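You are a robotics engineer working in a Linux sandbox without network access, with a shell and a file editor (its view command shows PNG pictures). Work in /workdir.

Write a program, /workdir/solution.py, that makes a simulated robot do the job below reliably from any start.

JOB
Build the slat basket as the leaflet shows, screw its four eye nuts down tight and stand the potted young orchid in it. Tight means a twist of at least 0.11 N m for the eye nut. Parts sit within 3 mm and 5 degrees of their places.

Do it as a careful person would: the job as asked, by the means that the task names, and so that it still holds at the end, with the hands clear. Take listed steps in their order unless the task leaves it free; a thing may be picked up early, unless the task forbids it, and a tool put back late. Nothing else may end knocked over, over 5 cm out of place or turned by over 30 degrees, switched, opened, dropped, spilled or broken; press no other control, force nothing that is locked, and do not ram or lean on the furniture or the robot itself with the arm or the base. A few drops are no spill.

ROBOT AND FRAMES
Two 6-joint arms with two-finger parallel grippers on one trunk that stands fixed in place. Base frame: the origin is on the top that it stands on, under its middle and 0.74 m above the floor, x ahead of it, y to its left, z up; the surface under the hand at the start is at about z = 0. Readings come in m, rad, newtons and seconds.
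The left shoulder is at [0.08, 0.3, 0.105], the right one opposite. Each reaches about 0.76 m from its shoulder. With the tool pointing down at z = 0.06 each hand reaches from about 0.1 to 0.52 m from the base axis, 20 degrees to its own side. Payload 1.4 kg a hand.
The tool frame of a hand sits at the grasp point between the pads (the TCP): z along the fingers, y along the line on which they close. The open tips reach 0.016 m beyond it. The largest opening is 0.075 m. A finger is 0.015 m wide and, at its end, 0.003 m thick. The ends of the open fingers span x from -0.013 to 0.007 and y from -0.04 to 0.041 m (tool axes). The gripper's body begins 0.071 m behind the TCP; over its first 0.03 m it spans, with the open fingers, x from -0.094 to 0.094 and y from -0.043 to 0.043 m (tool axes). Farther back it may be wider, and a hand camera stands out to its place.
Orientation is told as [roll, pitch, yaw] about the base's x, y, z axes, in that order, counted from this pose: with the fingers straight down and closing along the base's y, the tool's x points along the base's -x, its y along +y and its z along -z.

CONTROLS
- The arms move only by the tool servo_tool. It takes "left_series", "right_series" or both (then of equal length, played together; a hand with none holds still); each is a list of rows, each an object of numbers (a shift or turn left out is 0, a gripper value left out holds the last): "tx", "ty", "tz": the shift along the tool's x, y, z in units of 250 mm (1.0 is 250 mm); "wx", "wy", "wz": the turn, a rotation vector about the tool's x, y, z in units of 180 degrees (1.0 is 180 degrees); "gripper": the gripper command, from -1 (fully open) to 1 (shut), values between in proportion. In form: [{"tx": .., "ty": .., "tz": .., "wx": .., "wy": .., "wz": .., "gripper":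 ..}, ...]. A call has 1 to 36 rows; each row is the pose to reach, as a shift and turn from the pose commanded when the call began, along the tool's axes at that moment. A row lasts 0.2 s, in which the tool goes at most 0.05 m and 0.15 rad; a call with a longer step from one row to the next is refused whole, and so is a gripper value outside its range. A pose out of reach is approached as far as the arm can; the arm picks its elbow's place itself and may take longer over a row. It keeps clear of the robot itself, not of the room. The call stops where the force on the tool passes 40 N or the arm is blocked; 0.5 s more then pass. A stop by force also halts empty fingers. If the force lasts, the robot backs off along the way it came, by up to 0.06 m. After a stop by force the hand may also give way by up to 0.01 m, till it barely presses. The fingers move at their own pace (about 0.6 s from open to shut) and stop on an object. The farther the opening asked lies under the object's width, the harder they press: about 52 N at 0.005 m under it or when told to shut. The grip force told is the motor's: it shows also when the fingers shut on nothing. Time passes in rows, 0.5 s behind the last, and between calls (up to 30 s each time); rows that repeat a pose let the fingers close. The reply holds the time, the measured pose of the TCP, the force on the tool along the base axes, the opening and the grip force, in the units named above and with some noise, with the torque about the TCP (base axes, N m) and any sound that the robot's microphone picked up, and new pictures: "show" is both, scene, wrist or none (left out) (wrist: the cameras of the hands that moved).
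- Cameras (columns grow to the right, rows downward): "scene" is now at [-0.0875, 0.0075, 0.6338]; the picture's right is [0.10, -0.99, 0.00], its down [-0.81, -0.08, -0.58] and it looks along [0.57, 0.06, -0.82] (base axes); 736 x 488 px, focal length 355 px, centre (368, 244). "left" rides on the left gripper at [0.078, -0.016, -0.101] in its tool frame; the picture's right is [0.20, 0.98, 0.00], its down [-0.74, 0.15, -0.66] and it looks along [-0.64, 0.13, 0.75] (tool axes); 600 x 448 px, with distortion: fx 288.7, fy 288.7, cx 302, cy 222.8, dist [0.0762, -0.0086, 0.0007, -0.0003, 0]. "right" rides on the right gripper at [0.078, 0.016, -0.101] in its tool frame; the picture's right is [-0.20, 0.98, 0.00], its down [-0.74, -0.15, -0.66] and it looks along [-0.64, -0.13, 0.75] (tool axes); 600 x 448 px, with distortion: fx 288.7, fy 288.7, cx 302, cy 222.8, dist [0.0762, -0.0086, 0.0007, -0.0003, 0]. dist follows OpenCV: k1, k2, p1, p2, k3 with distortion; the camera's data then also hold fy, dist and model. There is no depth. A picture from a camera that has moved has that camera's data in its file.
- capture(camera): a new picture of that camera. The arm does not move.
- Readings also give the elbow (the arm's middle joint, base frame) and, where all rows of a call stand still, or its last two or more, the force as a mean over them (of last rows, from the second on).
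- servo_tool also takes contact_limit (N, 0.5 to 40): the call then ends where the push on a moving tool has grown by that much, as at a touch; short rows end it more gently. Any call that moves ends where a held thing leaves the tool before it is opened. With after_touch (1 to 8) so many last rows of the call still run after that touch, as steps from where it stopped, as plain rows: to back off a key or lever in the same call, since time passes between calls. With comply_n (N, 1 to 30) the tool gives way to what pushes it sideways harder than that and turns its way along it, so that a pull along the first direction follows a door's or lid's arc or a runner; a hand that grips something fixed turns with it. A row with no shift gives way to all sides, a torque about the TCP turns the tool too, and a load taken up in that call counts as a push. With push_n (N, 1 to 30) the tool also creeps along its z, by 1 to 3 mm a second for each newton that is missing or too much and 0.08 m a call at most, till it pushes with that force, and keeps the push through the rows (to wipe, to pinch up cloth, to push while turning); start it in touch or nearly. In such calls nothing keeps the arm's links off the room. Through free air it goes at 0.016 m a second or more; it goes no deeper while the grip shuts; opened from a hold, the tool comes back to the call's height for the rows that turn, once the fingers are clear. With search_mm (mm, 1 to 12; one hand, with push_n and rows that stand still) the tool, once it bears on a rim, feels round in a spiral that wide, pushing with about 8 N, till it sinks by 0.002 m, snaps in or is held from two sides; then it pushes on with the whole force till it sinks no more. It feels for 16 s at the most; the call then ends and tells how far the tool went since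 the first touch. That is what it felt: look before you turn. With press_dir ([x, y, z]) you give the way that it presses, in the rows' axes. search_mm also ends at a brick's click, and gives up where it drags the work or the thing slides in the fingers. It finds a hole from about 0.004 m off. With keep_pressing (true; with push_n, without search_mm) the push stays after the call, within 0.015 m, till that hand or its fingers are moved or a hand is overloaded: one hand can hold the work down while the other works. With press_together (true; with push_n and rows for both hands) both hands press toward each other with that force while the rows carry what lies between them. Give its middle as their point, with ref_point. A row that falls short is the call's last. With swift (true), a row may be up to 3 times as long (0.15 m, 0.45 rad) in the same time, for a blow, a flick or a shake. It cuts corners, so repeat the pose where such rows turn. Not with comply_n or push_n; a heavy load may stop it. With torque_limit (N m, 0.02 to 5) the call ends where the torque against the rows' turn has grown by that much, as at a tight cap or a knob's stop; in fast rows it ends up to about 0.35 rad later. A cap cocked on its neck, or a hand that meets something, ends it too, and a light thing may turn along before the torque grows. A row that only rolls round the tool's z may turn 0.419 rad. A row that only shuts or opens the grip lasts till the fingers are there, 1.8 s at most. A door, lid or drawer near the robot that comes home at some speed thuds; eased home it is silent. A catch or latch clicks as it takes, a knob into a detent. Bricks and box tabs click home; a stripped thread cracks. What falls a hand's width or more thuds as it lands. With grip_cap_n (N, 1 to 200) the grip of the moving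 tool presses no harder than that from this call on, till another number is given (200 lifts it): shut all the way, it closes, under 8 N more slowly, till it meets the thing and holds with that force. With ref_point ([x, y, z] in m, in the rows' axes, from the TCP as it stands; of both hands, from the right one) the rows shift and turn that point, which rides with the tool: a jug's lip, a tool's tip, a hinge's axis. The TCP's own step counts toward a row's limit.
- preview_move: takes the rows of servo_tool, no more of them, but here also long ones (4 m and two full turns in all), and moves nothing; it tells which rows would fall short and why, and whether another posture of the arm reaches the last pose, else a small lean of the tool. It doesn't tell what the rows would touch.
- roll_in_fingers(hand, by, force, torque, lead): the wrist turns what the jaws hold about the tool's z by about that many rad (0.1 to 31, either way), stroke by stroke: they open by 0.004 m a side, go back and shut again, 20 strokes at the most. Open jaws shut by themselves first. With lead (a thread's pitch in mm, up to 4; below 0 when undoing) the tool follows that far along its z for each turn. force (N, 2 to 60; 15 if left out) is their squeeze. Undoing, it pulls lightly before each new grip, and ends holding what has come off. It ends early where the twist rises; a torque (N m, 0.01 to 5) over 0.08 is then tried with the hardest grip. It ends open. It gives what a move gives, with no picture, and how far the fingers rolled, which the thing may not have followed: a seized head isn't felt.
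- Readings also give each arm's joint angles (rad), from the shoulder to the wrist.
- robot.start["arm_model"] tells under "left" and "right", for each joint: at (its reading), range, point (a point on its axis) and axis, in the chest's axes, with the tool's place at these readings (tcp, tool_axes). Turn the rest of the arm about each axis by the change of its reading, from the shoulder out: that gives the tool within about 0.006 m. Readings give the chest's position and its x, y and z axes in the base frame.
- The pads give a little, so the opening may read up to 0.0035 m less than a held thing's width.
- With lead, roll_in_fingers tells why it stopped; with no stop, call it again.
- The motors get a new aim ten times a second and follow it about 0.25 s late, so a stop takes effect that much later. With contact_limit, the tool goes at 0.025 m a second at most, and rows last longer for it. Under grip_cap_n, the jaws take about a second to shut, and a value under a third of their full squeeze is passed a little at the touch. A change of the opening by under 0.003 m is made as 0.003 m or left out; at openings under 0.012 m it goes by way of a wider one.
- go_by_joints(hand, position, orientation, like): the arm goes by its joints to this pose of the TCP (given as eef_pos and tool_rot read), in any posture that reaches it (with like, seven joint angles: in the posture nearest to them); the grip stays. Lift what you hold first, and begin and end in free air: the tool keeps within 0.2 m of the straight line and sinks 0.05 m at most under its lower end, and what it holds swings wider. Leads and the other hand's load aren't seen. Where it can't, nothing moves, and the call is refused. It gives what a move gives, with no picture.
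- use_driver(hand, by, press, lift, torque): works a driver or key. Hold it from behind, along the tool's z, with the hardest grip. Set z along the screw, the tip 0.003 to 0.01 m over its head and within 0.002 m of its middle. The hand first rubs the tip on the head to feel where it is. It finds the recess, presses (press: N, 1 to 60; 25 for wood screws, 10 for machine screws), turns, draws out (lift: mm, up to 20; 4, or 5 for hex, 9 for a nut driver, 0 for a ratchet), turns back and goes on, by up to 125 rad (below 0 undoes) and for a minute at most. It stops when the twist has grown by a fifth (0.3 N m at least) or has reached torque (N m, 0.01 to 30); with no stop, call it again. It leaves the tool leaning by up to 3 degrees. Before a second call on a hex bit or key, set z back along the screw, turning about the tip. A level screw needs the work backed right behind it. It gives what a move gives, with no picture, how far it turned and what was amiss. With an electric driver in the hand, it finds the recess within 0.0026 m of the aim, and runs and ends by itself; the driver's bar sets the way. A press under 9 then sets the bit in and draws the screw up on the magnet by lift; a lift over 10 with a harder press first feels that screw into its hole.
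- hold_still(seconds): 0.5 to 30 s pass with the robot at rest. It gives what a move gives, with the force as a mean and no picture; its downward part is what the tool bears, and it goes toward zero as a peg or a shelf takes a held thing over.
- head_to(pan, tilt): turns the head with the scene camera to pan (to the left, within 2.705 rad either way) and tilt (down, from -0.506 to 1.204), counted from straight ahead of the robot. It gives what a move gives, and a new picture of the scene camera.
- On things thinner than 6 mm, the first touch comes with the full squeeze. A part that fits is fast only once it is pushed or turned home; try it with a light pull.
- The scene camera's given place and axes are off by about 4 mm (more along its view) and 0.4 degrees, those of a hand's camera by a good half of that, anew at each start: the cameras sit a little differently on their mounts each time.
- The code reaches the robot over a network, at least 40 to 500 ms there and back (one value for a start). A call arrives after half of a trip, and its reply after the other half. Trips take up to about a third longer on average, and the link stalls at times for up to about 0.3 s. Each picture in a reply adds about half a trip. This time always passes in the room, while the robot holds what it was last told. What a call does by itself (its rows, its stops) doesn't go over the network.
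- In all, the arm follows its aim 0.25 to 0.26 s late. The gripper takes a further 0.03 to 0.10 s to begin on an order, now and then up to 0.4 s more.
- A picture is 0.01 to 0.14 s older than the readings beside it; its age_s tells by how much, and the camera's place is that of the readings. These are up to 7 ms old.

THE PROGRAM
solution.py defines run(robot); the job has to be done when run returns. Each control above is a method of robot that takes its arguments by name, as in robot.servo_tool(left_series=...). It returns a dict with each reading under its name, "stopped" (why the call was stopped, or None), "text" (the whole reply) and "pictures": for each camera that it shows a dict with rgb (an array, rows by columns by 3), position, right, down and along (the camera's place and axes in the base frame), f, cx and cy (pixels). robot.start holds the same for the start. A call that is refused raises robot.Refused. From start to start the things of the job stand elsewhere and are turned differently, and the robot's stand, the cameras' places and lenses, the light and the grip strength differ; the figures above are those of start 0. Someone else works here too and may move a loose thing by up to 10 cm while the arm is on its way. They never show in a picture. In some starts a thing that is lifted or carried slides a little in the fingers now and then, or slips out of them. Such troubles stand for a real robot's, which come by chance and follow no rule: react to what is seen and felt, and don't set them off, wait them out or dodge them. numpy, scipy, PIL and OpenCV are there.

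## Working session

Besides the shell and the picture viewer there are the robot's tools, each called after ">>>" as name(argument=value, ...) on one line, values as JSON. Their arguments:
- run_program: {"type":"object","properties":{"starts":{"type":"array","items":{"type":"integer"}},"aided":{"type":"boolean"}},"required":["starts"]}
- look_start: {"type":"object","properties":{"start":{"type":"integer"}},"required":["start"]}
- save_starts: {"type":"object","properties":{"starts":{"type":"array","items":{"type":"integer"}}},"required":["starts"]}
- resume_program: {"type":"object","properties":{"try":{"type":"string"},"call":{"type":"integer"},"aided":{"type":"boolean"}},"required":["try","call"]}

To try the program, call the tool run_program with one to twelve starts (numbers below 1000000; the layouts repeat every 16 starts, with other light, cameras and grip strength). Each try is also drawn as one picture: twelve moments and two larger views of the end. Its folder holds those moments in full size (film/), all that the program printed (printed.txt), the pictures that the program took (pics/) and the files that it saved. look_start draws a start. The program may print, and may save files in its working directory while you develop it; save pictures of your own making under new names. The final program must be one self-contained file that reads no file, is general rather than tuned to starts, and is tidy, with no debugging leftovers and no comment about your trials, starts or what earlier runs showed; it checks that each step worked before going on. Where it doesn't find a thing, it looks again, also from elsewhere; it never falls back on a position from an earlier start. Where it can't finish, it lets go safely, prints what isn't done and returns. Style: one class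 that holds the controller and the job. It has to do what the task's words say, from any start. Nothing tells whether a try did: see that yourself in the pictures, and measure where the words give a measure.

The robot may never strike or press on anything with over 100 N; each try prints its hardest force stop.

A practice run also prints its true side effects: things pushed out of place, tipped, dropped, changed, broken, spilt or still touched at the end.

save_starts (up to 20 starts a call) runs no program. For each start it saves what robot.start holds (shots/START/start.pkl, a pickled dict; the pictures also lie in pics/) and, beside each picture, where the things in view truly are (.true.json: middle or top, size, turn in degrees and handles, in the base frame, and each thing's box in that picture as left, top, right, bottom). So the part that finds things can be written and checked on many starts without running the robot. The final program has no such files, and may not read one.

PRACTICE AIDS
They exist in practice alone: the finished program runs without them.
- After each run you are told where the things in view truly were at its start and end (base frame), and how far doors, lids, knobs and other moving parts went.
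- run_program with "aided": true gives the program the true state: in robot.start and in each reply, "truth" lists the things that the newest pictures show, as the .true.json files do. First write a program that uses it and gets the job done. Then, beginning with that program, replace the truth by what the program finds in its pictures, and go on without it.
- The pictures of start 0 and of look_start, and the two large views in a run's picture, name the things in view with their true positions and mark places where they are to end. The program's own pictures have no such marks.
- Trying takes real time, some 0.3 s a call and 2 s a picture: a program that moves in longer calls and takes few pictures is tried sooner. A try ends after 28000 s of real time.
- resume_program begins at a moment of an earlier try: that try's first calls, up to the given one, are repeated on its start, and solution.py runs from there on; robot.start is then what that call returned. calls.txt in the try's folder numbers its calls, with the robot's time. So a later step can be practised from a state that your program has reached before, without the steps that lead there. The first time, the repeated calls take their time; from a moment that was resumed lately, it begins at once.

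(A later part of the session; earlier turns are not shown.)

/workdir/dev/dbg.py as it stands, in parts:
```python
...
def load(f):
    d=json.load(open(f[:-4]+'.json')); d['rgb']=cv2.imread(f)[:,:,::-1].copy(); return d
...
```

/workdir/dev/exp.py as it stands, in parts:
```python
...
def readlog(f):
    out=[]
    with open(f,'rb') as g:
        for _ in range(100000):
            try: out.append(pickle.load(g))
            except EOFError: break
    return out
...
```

```bash
cd /workdir; W=220 tmp/lg 045_start82 140 196 all | cut -c1-260
```

```text
 140  342.3    . R 3  (423.8,-460.5,22.7 y137 t42) F [-0.3, -0.3, -0.8] Tz -0.02 w 0.0357 
 140  342.3 > add pale slat
 140  342.3  > choose_grip [pale slat(124.3,-220.0,7.5 y86 t0) pale slat(429.5,-467.1,7.5 y137 t0)]
 140  342.3  < choose_grip [right pale slat(429.5,-467.1,7.5 y137 t0) 25] cpu 0.1
 140  342.3  > take right pale slat(429.5,-467.1,7.5 y137 t0) 25
 141  344.5   . R 6  (424.7,-464.3,56.1 y137 t20) F [1.0, 0.2, -0.6] Tz 0.0 w 0.0357 
 141  344.5   sight pale slat n62 e0.98 c0.95 s1.6(433.3,-467.8,9.0 y137 t0) moved [ 3.8 -0.7  1.5] TRUE d(0.3,2.2) z8.0 yaw136 tilt0
 141  344.5   holes 0.8605682
 141  344.5   > grasp right pale slat(433.3,-467.8,9.0 y137 t0) 25
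 142  346.3    . R 3  (428.1,-464.1,35.4 y137 t20) F [-0.7, 0.0, -0.7] Tz 0.04 w 0.0357 
 142  346.3    > lower right (429.2,-463.9,22.2 y137 t20) 0 0.1200 8
 143  347.5     . R 3 {'contact_limit': 8} (429.1,-462.3,21.4 y137 t20) F [0.7, 0.0, -0.1] Tz -0.02 w 0.0357 
 143  347.5    < lower -0.0008 cpu 0.0
 144  348.9    . R 3 {'grip_cap_n': 200} (429.9,-461.9,21.8 y136 t20) F [0.9, -0.2, 0.0] Tz 0.01 w 0.0149 
 145  350.2   . R 3  (429.4,-461.3,55.6 y136 t20) F [1.6, -0.1, -0.9] Tz -0.03 w 0.0149 
 145  350.2   sight_load True [-0.  -0.4 -0.1] [-0.7  0.4 -0.1]
 145  350.2  < take True cpu 1.0
 145  350.2  > choose_way right pale slat
 145  350.2  < choose_way [[3 1] (0.0,52.0,82.5 y180 t0)] cpu 0.0
 145  350.2  > thread_slat right [3 1] (0.0,52.0,82.5 y180 t0)
 145  350.2   > onto_rods right (0.0,52.0,7.5 y180 t0) [-0.052   0.     -0.0075  0.052   0.     -0.0075] 0.0930 8
 146  355.8    . R 23  (165.6,-37.3,129.3 y-90 t20) F [1.2, 2.0, 0.5] Tz 0.01 w 0.0149 
 146  355.8    > compare right 0.0060
 146  355.8     sight_load True [0.  0.2 0. ] [ 0.2  0.1 -0.5]
 146  355.8     sight floor n343 e0.76 c0.93 s3.8(215.5,-28.4,1.9 y91 t0) moved [-0.7  0.6  1.9] TRUE d(-1.5,3.6) z49.0 yaw90 tilt0
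 146  355.8    < compare [(215.5,-28.4,1.9 y91 t0) (-2.4,48.8,114.7 y179 t0)] cpu 1.1
 147  358.2    . R 2  (165.2,-36.9,125.3 y-90 t20) F [-0.4, 0.4, 0.1] Tz -0.01 w 0.0149 
 147  358.2    > compare right 0.0020
 147  358.2     sight_load True [-0. -0.  0.] [-0.1  0.   0.1]
 147  358.2     sight floor n336 e0.78 c0.91 s3.0(215.4,-28.7,1.7 y91 t0) moved [-0.1 -0.3  1.7] TRUE d(-1.6,3.3) z49.0 yaw90 tilt0
 147  358.2    < compare [(215.4,-28.7,1.7 y91 t0) (-1.8,49.2,110.8 y180 t0)] cpu 0.6
 148  359.8    . R 2  (164.3,-36.3,126.0 y-89 t20) F [0.1, -1.4, 0.5] Tz 0.0 w 0.0149 
 148  359.8    > compare right 0.0020
 148  359.8     sight_load True [0. 0. 0.] [ 0. -0. -0.]
 148  359.8     sight floor n331 e0.81 c0.91 s2.8(214.9,-28.5,1.6 y91 t0) moved [-0.5  0.3  1.6] TRUE d(-2.1,3.5) z49.0 yaw90 tilt0
 148  359.8    < compare [(214.9,-28.5,1.6 y91 t0) (-1.4,49.6,111.8 y180 t0)] cpu 0.8
 149  361.7    . R 2  (163.5,-35.8,126.1 y-89 t20) F [0.5, -1.2, -0.1] Tz 0.02 w 0.0149 
 150  362.6    . R 1  (163.6,-36.2,121.8 y-89 t20) F [1.1, 0.2, 0.2] Tz 0.02 w 0.0149 
 150  362.6    > lower right (163.4,-36.0,109.4 y-89 t20) 0 0.0700 5
 151  364.0     . R 4 {'contact_limit': 5} (163.2,-36.0,109.9 y-89 t20) F [-0.4, -0.9, -1.5] Tz 0.01 w 0.0149 
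 151  364.0    < lower 0.0004 cpu 0.0
 152  364.9    . R 1  (163.1,-35.8,109.4 y-89 t20) F [0.1, -0.6, 0.0] Tz -0.03 w 0.0149 
 152  364.9    > compare right
 152  364.9     sight_load True [ 0. -0.  0.] [-0.   0.   0.1]
 152  364.9     sight floor n329 e0.74 c0.91 s2.0(215.9,-28.6,1.4 y90 t0) moved [ 1.1 -0.2  1.4] TRUE d(-1.1,3.4) z49.0 yaw90 tilt0
 152  364.9    < compare [(215.9,-28.6,1.4 y90 t0) (-0.9,51.2,95.4 y-180 t0)] cpu 0.9
 152  364.9   < onto_rods (215.9,-28.6,1.4 y90 t0) cpu 3.6
 152  364.9   > lower right (164.2,-36.2,96.0 y-90 t20) 0 0.2000 10
 153  367.0    . R 2 {'contact_limit': 10} (163.5,-35.9,96.9 y-89 t20) F [-0.1, 0.1, 0.8] Tz 0.03 w 0.0149 
 153  367.0   < lower 0.0009 cpu 0.0
 154  368.4   . R 3  (163.8,-36.3,95.6 y-90 t20) F [-0.5, -0.1, 0.5] Tz -0.02 w 0.0299 
 154  368.4 > add pale slat
 154  368.4  > choose_grip [pale slat(124.3,-220.0,7.5 y86 t0)]
 154  368.4  < choose_grip [right pale slat(124.3,-220.0,7.5 y86 t0) 4] cpu 0.0
 154  368.4  > take right pale slat(124.3,-220.0,7.5 y86 t0) 4
 155  371.8   . R 12  (129.3,-220.9,58.8 y-94 t15) F [0.6, -0.6, 0.6] Tz -0.01 w 0.0359 
 155  371.8   sight pale slat n40 e0.97 c0.94 s5.2(112.7,-236.9,7.1 y85 t0) moved [-11.6 -16.9  -0.4] TRUE d(-2.3,2.1) z8.0 yaw85 tilt0
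 155  371.8   holes 0.86557746
 156  373.4   . R 3  (124.1,-227.6,58.4 y-94 t15) F [-0.3, 1.0, 0.0] Tz 0.0 w 0.0359 ["right hand out of reach, approached as far as the arm can: row 2 (row 2: the arm would meet the robot's body; short by 0.011 m and 0.
 156  373.4   !! Setback the arm was stopped on its way
 156  373.4 > survey
 157  378.0   . R 19  (305.2,-301.2,492.4 y-179 t85) F [0.3, 0.3, -0.8] Tz -0.07 w 0.0359 
 158  379.0  > find_basket view
 158  379.0  < find_basket True cpu 0.4
 158  379.0  parts ['orchid(334.0,-564.4,0.0 y0 t0)1.94', 'nut~(412.2,0.9,10.1 y60 t77)1.95', 'nut~(569.1,-414.1,10.1 y-110 t77)1.94', 'nut~(364.1,-309.1,10.1 y-100 t77)1.94', 'nut~(326.3,59.7,10.1 y10 t77)1.89', 'pale s
 158  379.0 > add pale slat
 158  379.0  > choose_grip [nut~(326.3,59.7,10.1 y10 t77)]
 158  379.0  < choose_grip [right nut~(326.3,59.7,10.1 y10 t77) 0] cpu 0.0
 158  379.0  > take right nut~(326.3,59.7,10.1 y10 t77) 0
 159  386.4   . R 18  (332.6,31.7,53.3 y-80 t47) F [0.2, -0.3, 0.3] Tz -0.04 w 0.0449 
 159  386.4   sight nut n119 e0.79 c0.93 s3.2(321.9,61.8,12.4 y9 t77) moved [-4.4  2.   2.2] TRUE d(-2.3,3.2) z6.0 yaw9 tilt103
 159  386.4   > grasp right nut~(321.9,61.8,12.4 y9 t77) 0
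 160  389.9    . R 3  (327.0,34.3,34.3 y-81 t47) F [-0.2, 0.6, 1.0] Tz 0.0 w 0.0449 
 160  389.9    > lower right (326.4,33.6,20.0 y-81 t47) 0.0030 0.0500 3
 161  392.1     . R 8 {'contact_limit': 3} (326.5,33.5,15.7 y-81 t47) F [0.6, -0.1, -0.3] Tz 0.0 w 0.0449 
 161  392.1    < lower -0.0043 cpu 0.0
 162  393.7    . R 3 {'grip_cap_n': 200} (326.3,34.0,16.0 y-81 t47) F [-0.5, -0.3, -1.0] Tz -0.01 w 0.025 
 163  394.9   . R 3  (326.3,32.8,46.5 y-81 t47) F [0.0, 0.8, -1.1] Tz 0.0 w 0.025 
 163  394.9   sight_load True [-1.  -0.   1.1] [-1.2  1.2 -1. ]
 163  394.9  < take True cpu 3.0
 163  394.9  > choose_way right pale slat
 163  394.9  > put_down right
 163  394.9   > choose_spot right
 163  394.9   < choose_spot [nut (393.0,-253.3,0.0 y21 t0) (393.0,-253.3,2.5 y21 t17)] cpu 0.2
 163  394.9   > lay right (393.0,-253.3,2.5 y21 t17)
 164  399.8    . R 17  (394.2,-252.4,57.6 y-68 t38) F [0.8, 0.3, 0.1] Tz 0.06 w 0.025 
 164  399.8    sight_load True [-0.3 -0.  -2.7] [ 0.5  0.4 -0.8]
 165  401.4    . R 2  (394.0,-251.8,45.4 y-71 t39) F [0.3, 0.0, 0.3] Tz 0.02 w 0.025 
 165  401.4    > lower right (393.6,-252.9,30.0 y-71 t39) 0.0080 0.0500 3
 166  403.8     . R 11 {'contact_limit': 3} (394.1,-252.9,33.4 y-71 t39) F [-1.2, -1.1, 0.6] Tz -0.02 w 0.025 ["stopped in row 9 (right hand): the force on the tool changed by as much as was asked; the commanded pose now
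 167  405.0     . R 6 {'contact_limit': 3} (395.0,-253.9,33.3 y-71 t40) F [-0.5, -1.1, -1.0] Tz 0.02 w 0.025 ["stopped in row 3 (right hand): the force on the tool changed by as much as was asked; the commanded pose now 
 167  405.0    < lower 0.0034 cpu 0.0
 168  406.4    . R 3  (394.2,-253.1,32.4 y-71 t39) F [1.2, 1.2, -0.2] Tz -0.01 w 0.045 
 168  406.4 > add pale slat
 168  406.4  > choose_grip [pale slat(112.7,-236.9,7.1 y85 t0)]
 168  406.4  < choose_grip [right pale slat(112.7,-236.9,7.1 y85 t0) 32] cpu 0.1
 168  406.4  > take right pale slat(112.7,-236.9,7.1 y85 t0) 32
 169  410.6   . R 17  (116.2,-228.9,70.0 y-95 t25) F [-0.2, 1.6, 2.2] Tz -0.02 w 0.036 ["right hand out of reach, approached as far as the arm can: row 16 (row 16: the arm would meet the robot's body; short by 0.009 m an
 169  410.6   !! Setback the arm was stopped on its way
 169  410.6 > survey
 170  415.3   . R 20  (304.7,-302.8,488.5 y-178 t85) F [0.4, 0.5, -1.4] Tz -0.05 w 0.036 
 171  416.4  > find_basket view
 171  416.4  < find_basket True cpu 0.4
 171  416.4  parts ['orchid(334.0,-564.4,0.0 y0 t0)1.94', 'nut~(412.2,0.9,10.1 y60 t77)1.95', 'nut~(569.1,-414.1,10.1 y-110 t77)1.94', 'nut~(364.1,-309.1,10.1 y-100 t77)1.94', 'pale slat(112.7,-236.9,7.1 y85 t0)2.00', 'n
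 171  416.4 > add pale slat
 171  416.4  > choose_grip [pale slat(112.7,-236.9,7.1 y85 t0)]
 171  416.4  < choose_grip [right pale slat(112.7,-236.9,7.1 y85 t0) 32] cpu 0.0
 171  416.4  > take right pale slat(112.7,-236.9,7.1 y85 t0) 32
 172  424.3   . R 22  (115.5,-227.6,70.1 y-94 t25) F [0.0, 1.4, 2.4] Tz 0.0 w 0.036 ["right hand out of reach, approached as far as the arm can: row 21 (row 21: the arm would meet the robot's body; short by 0.008 m and 0
 172  424.3   !! Setback the arm was stopped on its way
 172  424.3 > survey
 173  429.1   . R 20  (305.8,-299.4,492.8 y-177 t85) F [-0.5, 0.2, 0.8] Tz 0.02 w 0.036 
 174  430.2  > find_basket view
 174  430.2  < find_basket True cpu 0.4
 174  430.2  parts ['orchid(334.0,-564.4,0.0 y0 t0)1.94', 'nut~(412.2,0.9,10.1 y60 t77)1.95', 'nut~(569.1,-414.1,10.1 y-110 t77)1.94', 'nut~(364.1,-309.1,10.1 y-100 t77)1.94', 'pale slat(112.7,-236.9,7.1 y85 t0)2.00', 'n
 174  430.2 > add pale slat
 174  430.2  > choose_grip [pale slat(112.7,-236.9,7.1 y85 t0)]
 174  430.2  < choose_grip [right pale slat(112.7,-236.9,7.1 y85 t0) 32] cpu 0.0
 174  430.2  > take right pale slat(112.7,-236.9,7.1 y85 t0) 32
 175  438.3   . R 22  (117.5,-229.3,70.3 y-95 t25) F [-0.7, 0.7, 0.7] Tz -0.01 w 0.036 ["right hand out of reach, approached as far as the arm can: row 21 (row 21: the arm would meet the robot's body; short by 0.012 m an
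 175  438.3   !! Setback the arm was stopped on its way
 175  438.3 > survey
 176  443.0   . R 20  (305.5,-298.6,492.8 y-176 t85) F [0.2, -1.1, -0.2] Tz 0.0 w 0.036 
 177  444.1  > find_basket view
 177  444.1  < find_basket True cpu 0.3
 177  444.1  parts ['orchid(334.0,-564.4,0.0 y0 t0)1.94', 'nut~(412.2,0.9,10.1 y60 t77)1.95', 'nut~(569.1,-414.1,10.1 y-110 t77)1.94', 'nut~(364.1,-309.1,10.1 y-100 t77)1.94', 'pale slat(112.7,-236.9,7.1 y85 t0)2.00', 'n
 177  444.1 > add pale slat
 177  444.1  > choose_grip [pale slat(112.7,-236.9,7.1 y85 t0)]
 177  444.1  < choose_grip [right pale slat(112.7,-236.9,7.1 y85 t0) 32] cpu 0.0
 177  444.1  > take right pale slat(112.7,-236.9,7.1 y85 t0) 32
 178  451.6   . R 22  (116.4,-228.2,70.8 y-95 t25) F [-0.5, 0.2, -0.8] Tz 0.0 w 0.036 ["right hand out of reach, approached as far as the arm can: row 21 (row 21: the arm would meet the robot's body; short by 0.01 m and 
 178  451.6   !! Setback the arm was stopped on its way
 178  451.6 > survey
 179  456.3   . R 20  (309.0,-302.7,489.7 y179 t85) F [-0.3, -0.1, -0.9] Tz 0.04 w 0.036 
 180  457.4  > find_basket view
 180  457.4  < find_basket True cpu 0.3
 180  457.4  parts ['orchid(334.0,-564.4,0.0 y0 t0)1.94', 'nut~(412.2,0.9,10.1 y60 t77)1.95', 'nut~(569.1,-414.1,10.1 y-110 t77)1.94', 'nut~(364.1,-309.1,10.1 y-100 t77)1.94', 'pale slat(112.7,-236.9,7.1 y85 t0)2.00', 'n
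 180  457.4 > add pale slat
 180  457.4  > choose_grip [pale slat(112.7,-236.9,7.1 y85 t0)]
 180  457.4  < choose_grip [left pale slat(112.7,-236.9,7.1 y85 t0) 107] cpu 0.0
 180  457.4  > take left pale slat(112.7,-236.9,7.1 y85 t0) 107
 181  463.9   . L 20  (109.1,-184.8,72.4 y85 t45) F [0.6, -0.1, -0.9] Tz -0.02 w 0.0359 ["left hand out of reach, approached as far as the arm can: row 19 (row 19: the arm would meet the robot's body; short by 0.012 m an
 181  463.9   !! Setback the arm was stopped on its way
 181  463.9 > survey
 182  468.7   . L 20  (309.8,294.0,495.3 y171 t86) F [0.1, -0.9, -0.4] Tz 0.01 w 0.0359 
 183  469.9  > find_basket view
 183  469.9  < find_basket True cpu 0.5
 183  469.9  parts ['orchid(334.0,-564.4,0.0 y0 t0)1.94', 'nut~(412.2,0.9,10.1 y60 t77)1.95', 'nut~(569.1,-414.1,10.1 y-110 t77)1.94', 'nut~(364.1,-309.1,10.1 y-100 t77)1.94', 'pale slat(112.7,-236.9,7.1 y85 t0)2.00', 'n
 183  469.9 > add pale slat
 183  469.9  > choose_grip [pale slat(112.7,-236.9,7.1 y85 t0)]
 183  469.9  < choose_grip [right pale slat(112.7,-236.9,7.1 y85 t0) 32] cpu 0.0
 183  469.9  > take right pale slat(112.7,-236.9,7.1 y85 t0) 32
 184  477.2   . R 22  (115.3,-228.8,69.9 y-95 t25) F [-1.1, 0.7, 3.0] Tz -0.04 w 0.036 ["right hand out of reach, approached as far as the arm can: row 21 (row 21: the arm would meet the robot's body; short by 0.01 m and
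 184  477.2   !! Setback the arm was stopped on its way
 184  477.2 > survey
 185  481.9   . R 20  (304.9,-299.5,493.5 y-175 t85) F [0.0, 0.6, -0.4] Tz -0.03 w 0.036 
 186  483.1  > find_basket view
 186  483.1  < find_basket True cpu 0.4
 186  483.1  parts ['orchid(334.0,-564.4,0.0 y0 t0)1.94', 'nut~(412.2,0.9,10.1 y60 t77)1.95', 'nut~(569.1,-414.1,10.1 y-110 t77)1.94', 'nut~(364.1,-309.1,10.1 y-100 t77)1.94', 'pale slat(112.7,-236.9,7.1 y85 t0)2.00', 'n
 186  483.1 > add pale slat
 186  483.1  > choose_grip [pale slat(112.7,-236.9,7.1 y85 t0)]
 186  483.1  < choose_grip [left pale slat(112.7,-236.9,7.1 y85 t0) 107] cpu 0.0
 186  483.1  > take left pale slat(112.7,-236.9,7.1 y85 t0) 107
 187  489.9   . L 20  (113.7,-186.5,73.5 y86 t44) F [0.0, 0.5, -0.6] Tz -0.01 w 0.0359 ["left hand out of reach, approached as far as the arm can: row 19 (row 19: the arm would meet the robot's body; short by 0.009 m and
 187  489.9   !! Setback the arm was stopped on its way
 187  489.9 > survey
 188  494.5   . L 19  (309.8,294.0,496.1 y177 t86) F [0.4, -0.3, 0.7] Tz 0.03 w 0.0359 
 189  495.6  > find_basket view
 189  495.6  < find_basket True cpu 0.3
 189  495.6  parts ['orchid(334.0,-564.4,0.0 y0 t0)1.94', 'nut~(412.2,0.9,10.1 y60 t77)1.95', 'nut~(569.1,-414.1,10.1 y-110 t77)1.94', 'nut~(364.1,-309.1,10.1 y-100 t77)1.94', 'pale slat(112.7,-236.9,7.1 y85 t0)2.00', 'n
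 189  495.6 > add pale slat
 189  495.6  > choose_grip [pale slat(112.7,-236.9,7.1 y85 t0)]
 189  495.6  < choose_grip [right pale slat(112.7,-236.9,7.1 y85 t0) 32] cpu 0.0
 189  495.6  > take right pale slat(112.7,-236.9,7.1 y85 t0) 32
 190  502.7   . R 22  (118.2,-228.2,70.2 y-95 t25) F [0.2, 0.5, 1.6] Tz -0.03 w 0.036 ["right hand out of reach, approached as far as the arm can: row 21 (row 21: the arm would meet the robot's body; short by 0.013 m and
 190  502.7   !! Setback the arm was stopped on its way
 190  502.7 > survey
 191  507.4   . R 20  (305.6,-302.1,490.9 y179 t85) F [0.2, 1.2, -0.8] Tz -0.01 w 0.036 
 192  508.5  > find_basket view
 192  508.5  < find_basket True cpu 0.2
 192  508.5  parts ['orchid(334.0,-564.4,0.0 y0 t0)1.94', 'nut~(412.2,0.9,10.1 y60 t77)1.95', 'nut~(569.1,-414.1,10.1 y-110 t77)1.94', 'nut~(364.1,-309.1,10.1 y-100 t77)1.94', 'pale slat(112.7,-236.9,7.1 y85 t0)2.00', 'n
 192  508.5 > add pale slat
 192  508.5  > choose_grip [pale slat(112.7,-236.9,7.1 y85 t0)]
 192  508.5   !! Setback there is no way to grip the pale slat
 192  508.5 > survey
 193  511.8  > find_basket view
 193  511.8  < find_basket True cpu 0.4
 193  511.8  parts ['orchid(334.0,-564.4,0.0 y0 t0)1.94', 'nut~(412.2,0.9,10.1 y60 t77)1.95', 'nut~(569.1,-414.1,10.1 y-110 t77)1.94', 'nut~(364.1,-309.1,10.1 y-100 t77)1.94', 'nut(393.0,-253.3,0.0 y21 t0)1.89', 'pale sl
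 193  511.8 > add pale slat
 193  511.8  > choose_grip [pale slat(115.7,-239.0,7.5 y85 t0)]
 193  511.8   !! Setback there is no way to grip the pale slat
 193  511.8 > survey
 194  518.5  > find_basket view
 194  518.5  < find_basket True cpu 0.4
 194  518.5  parts ['orchid(334.0,-564.4,0.0 y0 t0)1.94', 'nut~(412.2,0.9,10.1 y60 t77)1.95', 'nut~(569.1,-414.1,10.1 y-110 t77)1.94', 'nut~(364.1,-309.1,10.1 y-100 t77)1.94', 'nut(393.0,-253.3,0.0 y21 t0)1.89', 'pale sl
 194  518.5 > add pale slat
 194  518.5  > choose_grip [pale slat(115.7,-239.1,7.5 y85 t0)]
 194  518.5   !! Setback there is no way to grip the pale slat
 194  518.5 > survey
 195  526.4  > find_basket view
 195  526.4  < find_basket True cpu 0.4
 195  526.4  parts ['orchid(334.0,-564.4,0.0 y0 t0)1.94', 'nut~(412.2,0.9,10.1 y60 t77)1.95', 'nut~(569.1,-414.1,10.1 y-110 t77)1.94', 'nut~(364.1,-309.1,10.1 y-100 t77)1.94', 'nut(393.0,-253.3,0.0 y21 t0)1.89', 'pale sl
 195  526.4 > add pale slat
 195  526.4  > choose_grip [pale slat(115.7,-239.0,7.5 y85 t0)]
 195  526.4   !! Setback there is no way to grip the pale slat
```

```bash
cd /workdir; grep -n -E "pale slat\(1[0-9][0-9]\.[0-9],-2" runs/045_start82/out.txt | cut -c1-200 | head -12; grep -E "out of reach" runs/045_start82/out.txt | sed 's/.*"\(.*hand out\)/\1/' | head -3; python3 - <<'E'
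import sys; sys.path.insert(0,'dev')
from exp import readlog
L=readlog('runs/045_start82/log.pkl')
for e in L:
    t=[t for t in (e[3].get('truth') or []) if 'pale' in t['name'] and t['centre'][0]<0.22 and t['centre'][1]<-0.15]
    if t and (not 'last' in dir() or abs(last[0]-t[0]['centre'][0])+abs(last[1]-t[0]['centre'][1])>0.003): print(e[0],t[0]['centre'],t[0]['yaw']); last=t[0]['centre']
E
```

```text
8:   3    8.8  parts ['orchid(334.0,-564.4,0.0 y0 t0)1.94', 'dark slat(170.8,89.5,7.5 y175 t0)1.93', 'dark slat(508.8,46.9,7.5 y81 t0)1.89', 'dark slat(240.6,-21.1,7.5 y41 t0)1.87', 'dark slat(366.9,1
203:  61  179.1  > choose_grip [pale slat(389.0,-381.6,7.5 y170 t0) pale slat(526.2,-568.2,7.5 y150 t0) pale slat(477.9,-462.8,7.5 y3 t0) pale slat(172.9,-210.1,7.5 y94 t0)]
257:  77  210.8  > choose_grip [pale slat(526.2,-568.2,7.5 y150 t0) pale slat(477.9,-462.8,7.5 y3 t0) pale slat(172.9,-210.1,7.5 y94 t0)]
416: 126  307.4  > choose_grip [pale slat(526.2,-568.2,7.5 y150 t0) pale slat(172.9,-210.1,7.5 y94 t0)]
417: 126  307.4  < choose_grip [right pale slat(172.9,-210.1,7.5 y94 t0) 9] cpu 0.1
418: 126  307.4  > take right pale slat(172.9,-210.1,7.5 y94 t0) 9
423: 128  315.5   parts ['orchid(334.0,-564.4,0.0 y0 t0)1.94', 'pale slat(526.2,-568.2,7.5 y150 t0)1.94', 'nut~(412.2,0.9,10.1 y60 t77)1.95', 'nut~(569.1,-414.1,10.1 y-110 t77)1.94', 'nut~(364.1,-309.
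425: 128  315.5  > choose_grip [pale slat(526.2,-568.2,7.5 y150 t0) pale slat(124.3,-220.0,7.5 y86 t0)]
460: 140  342.3  > choose_grip [pale slat(124.3,-220.0,7.5 y86 t0) pale slat(429.5,-467.1,7.5 y137 t0)]
512: 154  368.4  > choose_grip [pale slat(124.3,-220.0,7.5 y86 t0)]
513: 154  368.4  < choose_grip [right pale slat(124.3,-220.0,7.5 y86 t0) 4] cpu 0.0
514: 154  368.4  > take right pale slat(124.3,-220.0,7.5 y86 t0) 4
right hand out of reach, approached as far as the arm can: row 2 (row 2: the arm would meet the robot's body; short by 0.011 m and 0.0 rad)"]
right hand out of reach, approached as far as the arm can: row 16 (row 16: the arm would meet the robot's body; short by 0.009 m and 0.017 rad)"]
right hand out of reach, approached as far as the arm can: row 21 (row 21: the arm would meet the robot's body; short by 0.008 m and 0.017 rad)"]
1 [0.172, -0.21, 0.008] 94.0
128 [0.125, -0.234, 0.008] 85.0
129 [0.115, -0.239, 0.008] 85.0
```

View /workdir/runs/045_start82/film.png

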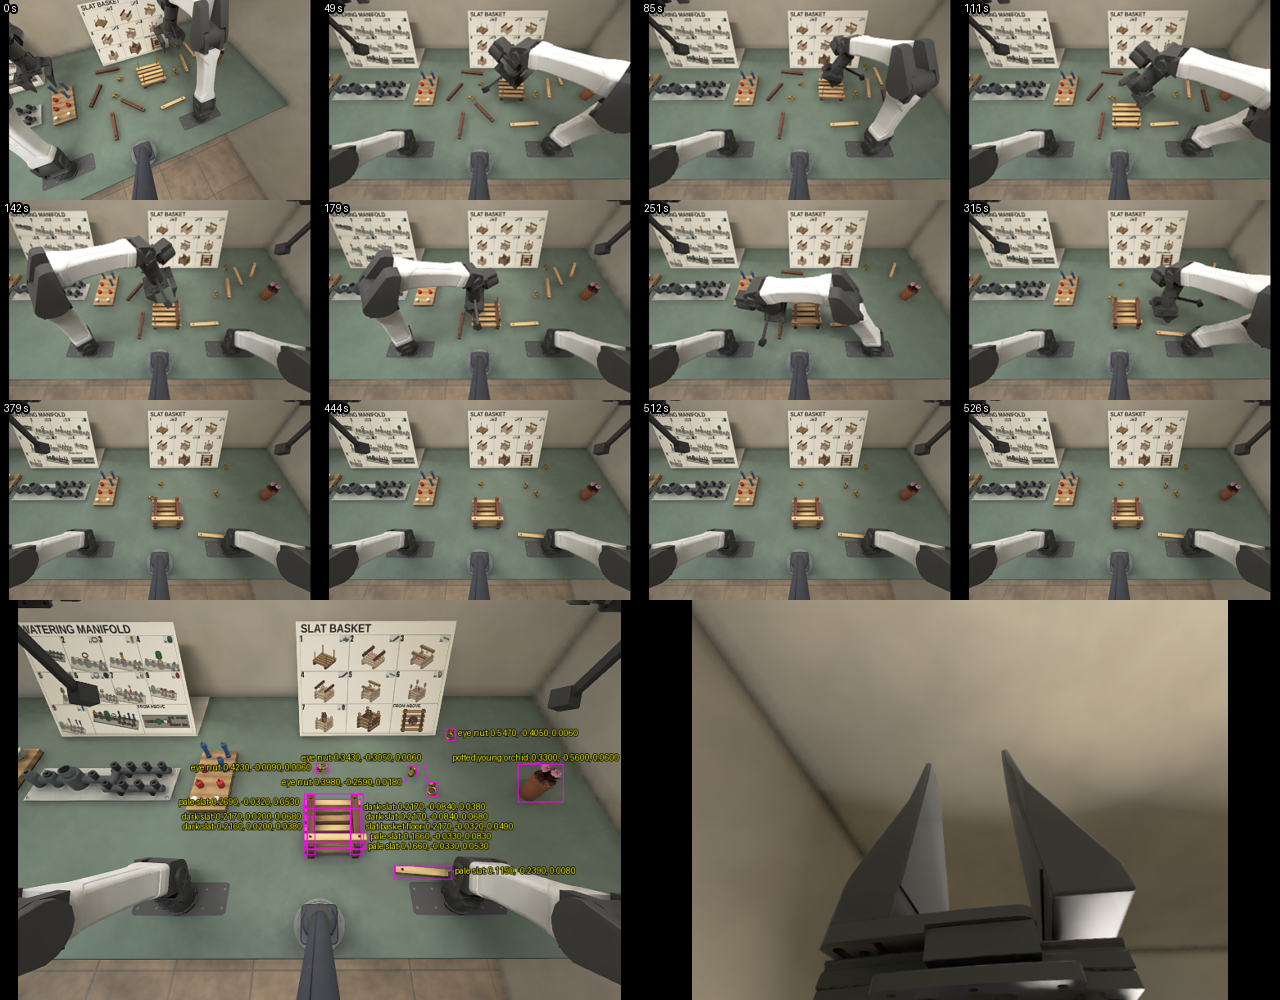

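```bash
cd /workdir; ls -t runs | tail -n +1 | sed 's/_start.*//' | uniq -c | head -60 | tr '\n' ' '; echo; grep -l preview -r dev tmp --include=*.py | head; ls -d runs/*_start0 runs/*_start1 | tr '\n' ' '; cat dev/x2.py | head -70
```

```text
     12 045       6 044       6 043      12 042      12 041       1 040       1 039       8 038       8 037       4 034       1 033       1 032       1 031       4 030       2 029       4 028      12 027       8 026       8 025       1 024       1 023       1 022       1 021       1 020       1 019       1 018       1 017       1 016       1 015       1 014       1 013       1 012       1 011       1 010       1 009       1 006       1 005       1 004       1 003       1 002 
dev/x1.py
runs/002_start1 runs/003_start0 runs/004_start0 runs/025_start0 runs/025_start1 runs/029_start0 runs/029_start1 runs/043_start1 from tr import *
def drop(s,hand,goal,frac):
    """travel with the fingers opening on the way"""
    arm=s.arms[hand]
    def arrive(h,rows,**o):
        k=int(frac*len(rows)); s.servo(h,rows[:k+3],arm.load.form.width+0.015,after=k,free=True); arm.load=None
    s.arrive=arrive
    try: s.travel(hand,goal)
    finally: del s.arrive
def tru(s,key): return [(np.round(np.array(t['centre'])*1000),t['yaw'],t['tilt'],t['size']) for t in s.truth if key in t['name']]
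class D(T):
    def build(s):
        rng=np.random.default_rng(int(1e4*abs(s.robot.start['left_force'][0])+1e4*abs(s.robot.start['left_eef_pos'][1])))
        s.survey(); s.chosen_site=s.basket.pose
        for k in range(4):
            hand=s.pick_up(lambda:[p for p in s.parts if p.form.kind=='orchid']); pot=s.arms[hand].load
            form,foot,rel=s.choose_spot(hand); h=rng.uniform(0.05,0.135)
            drop(s,hand,raised(rel@inv(pot.held),h),rng.uniform(0.7,0.9))
            s.park(hand); v=s.scene_view(0.0,1.0); t=tru(s,'orchid'); s.notes+=('%d drop %.2f %s'%(s.n,h,t),)
            if t and t[0][2]>20: break
            s.survey()
        c=t[0][0]/1000; s.dump()
        for yaw in (0,1.5,-1.5):
            b=np.arctan2(*(c[:2]-s.arms[hand].base[:2])[::-1]); P=flat(*c[:2],b+yaw,0.12)@frame(about(1,-0.3)@DOWN)
            if s.attempt(s.travel,hand,P,WIDEST,True): s.shot(s.look(hand),[],'pot')
class R(T):
    def build(s):
        rng=np.random.default_rng(int(1e4*abs(s.robot.start['left_force'][0])+1e4*abs(s.robot.start['left_eef_pos'][1])))
        s.survey(); s.chosen_site=s.basket.pose; pots=lambda:[p for p in s.parts if p.form.kind=='orchid']; fallen=0
        def step():
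            nonlocal fallen
            hand=s.pick_up(pots); pot=s.arms[hand].load
            if pot.form.becomes:
                s.put_down(hand); s.notes+=('%d put %s fit=%s true %s'%(s.n,br(pot),pot.grip,[t[:3] for t in tru(s,'orchid')]),); return True
            if fallen>=2: s.put_down(hand); s.notes+=('%d done'%s.n,); return 'end'
            form,foot,rel=s.choose_spot(hand); h=rng.uniform(0.08,0.135)
            drop(s,hand,raised(rel@inv(pot.held),h),rng.uniform(0.7,0.9))
            s.survey(); t=tru(s,'orchid'); s.notes+=('%d drop %s'%(s.n,[x[:3] for x in t]),); fallen+=bool(t and t[0][2]>20); return True
        for k in range(9):
            try:
                if step()=='end': break
            except Setback: s.attempt(s.empty_hands); s.attempt(s.survey); s.idle+=1
        s.finish()
```

```bash
cd /workdir; grep -h -o -E "[a-z]+ hand out of reach[^]]*" runs/04*/out.txt runs/03*/out.txt | sed -E 's/row [0-9]+//g; s/[0-9.]+ (m|rad)//g' | cut -c1-150 | sort | uniq -c | sort -rn | head; python3 - <<'E'
import sys,pickle; sys.path.insert(0,'dev')
import numpy as np
d=pickle.load(open('shots/0/start.pkl','rb'))
m=d['arm_model']['right']
for k in m: print(k,np.round(m[k],4).tolist() if not isinstance(m[k],str) else m[k])
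E
```

```text
     20 right hand out of reach, approached as far as the arm can:  (: the arm would meet the robot's body; short by  and )"
      9 left hand out of reach, approached as far as the arm can:  (: the arm would meet the robot's body; short by  and )"
      2 right hand out of reach, approached as far as the arm can:  (: joint 4 at its end (1 is at the shoulder); short by  and )'
      1 left hand out of reach, approached as far as the arm can:  (: the arm would meet the robot's body; short by  and )", 'the left forearm leant on someth
      1 left hand out of reach, approached as far as the arm can:  (: the arm would meet the robot's body; short by  and )", "stopped in  (left hand): the for
      1 left hand out of reach, approached as far as the arm can:  (: the arm would meet the other arm; short by  and )'
      1 left hand out of reach, approached as far as the arm can:  (: joint 4 at its end (1 is at the shoulder); short by  and )', 'the left forearm leant on 
at [0.0042, 0.4344, 0.0, 1.2715, 1.4364, 1.5682, 0.0066]
range [[-2.5831, 3.0194], [-1.5359, 2.0595], [0.0, 0.0], [0.0349, 3.0543], [-1.5359, 1.5359], [0.0349, 3.1067], [-2.0595, 2.0595]]
point [[0.06, -0.3, -0.0409], [0.08, -0.2999, 0.0], [0.08, -0.2999, 0.0], [0.1911, -0.2994, 0.2395], [0.442, -0.2984, 0.266], [0.4814, -0.2982, 0.1919], [0.4419, -0.2983, 0.1567]]
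axis [[0.0, 0.0, 1.0], [-0.0042, 1.0, 0.0], [0.0, 0.0, 0.0], [-0.0042, 1.0, 0.0], [-0.0042, 1.0, 0.0], [-1.0, -0.0042, 0.0008], [-0.0008, 0.0026, -1.0]]Traceback (most recent call last):
  File "<stdin>", line 5, in <module>
    return _wrapfunc(a, 'round', decimals=decimals, out=out)
    return _wrapit(obj, method, *args, **kwds)
    result = getattr(arr, method)(*args, **kwds)
numpy._core._exceptions._UFuncOutputCastingError: Cannot cast ufunc 'multiply' output from dtype('float64') to dtype('bool') with casting rule 'same_kind'
```

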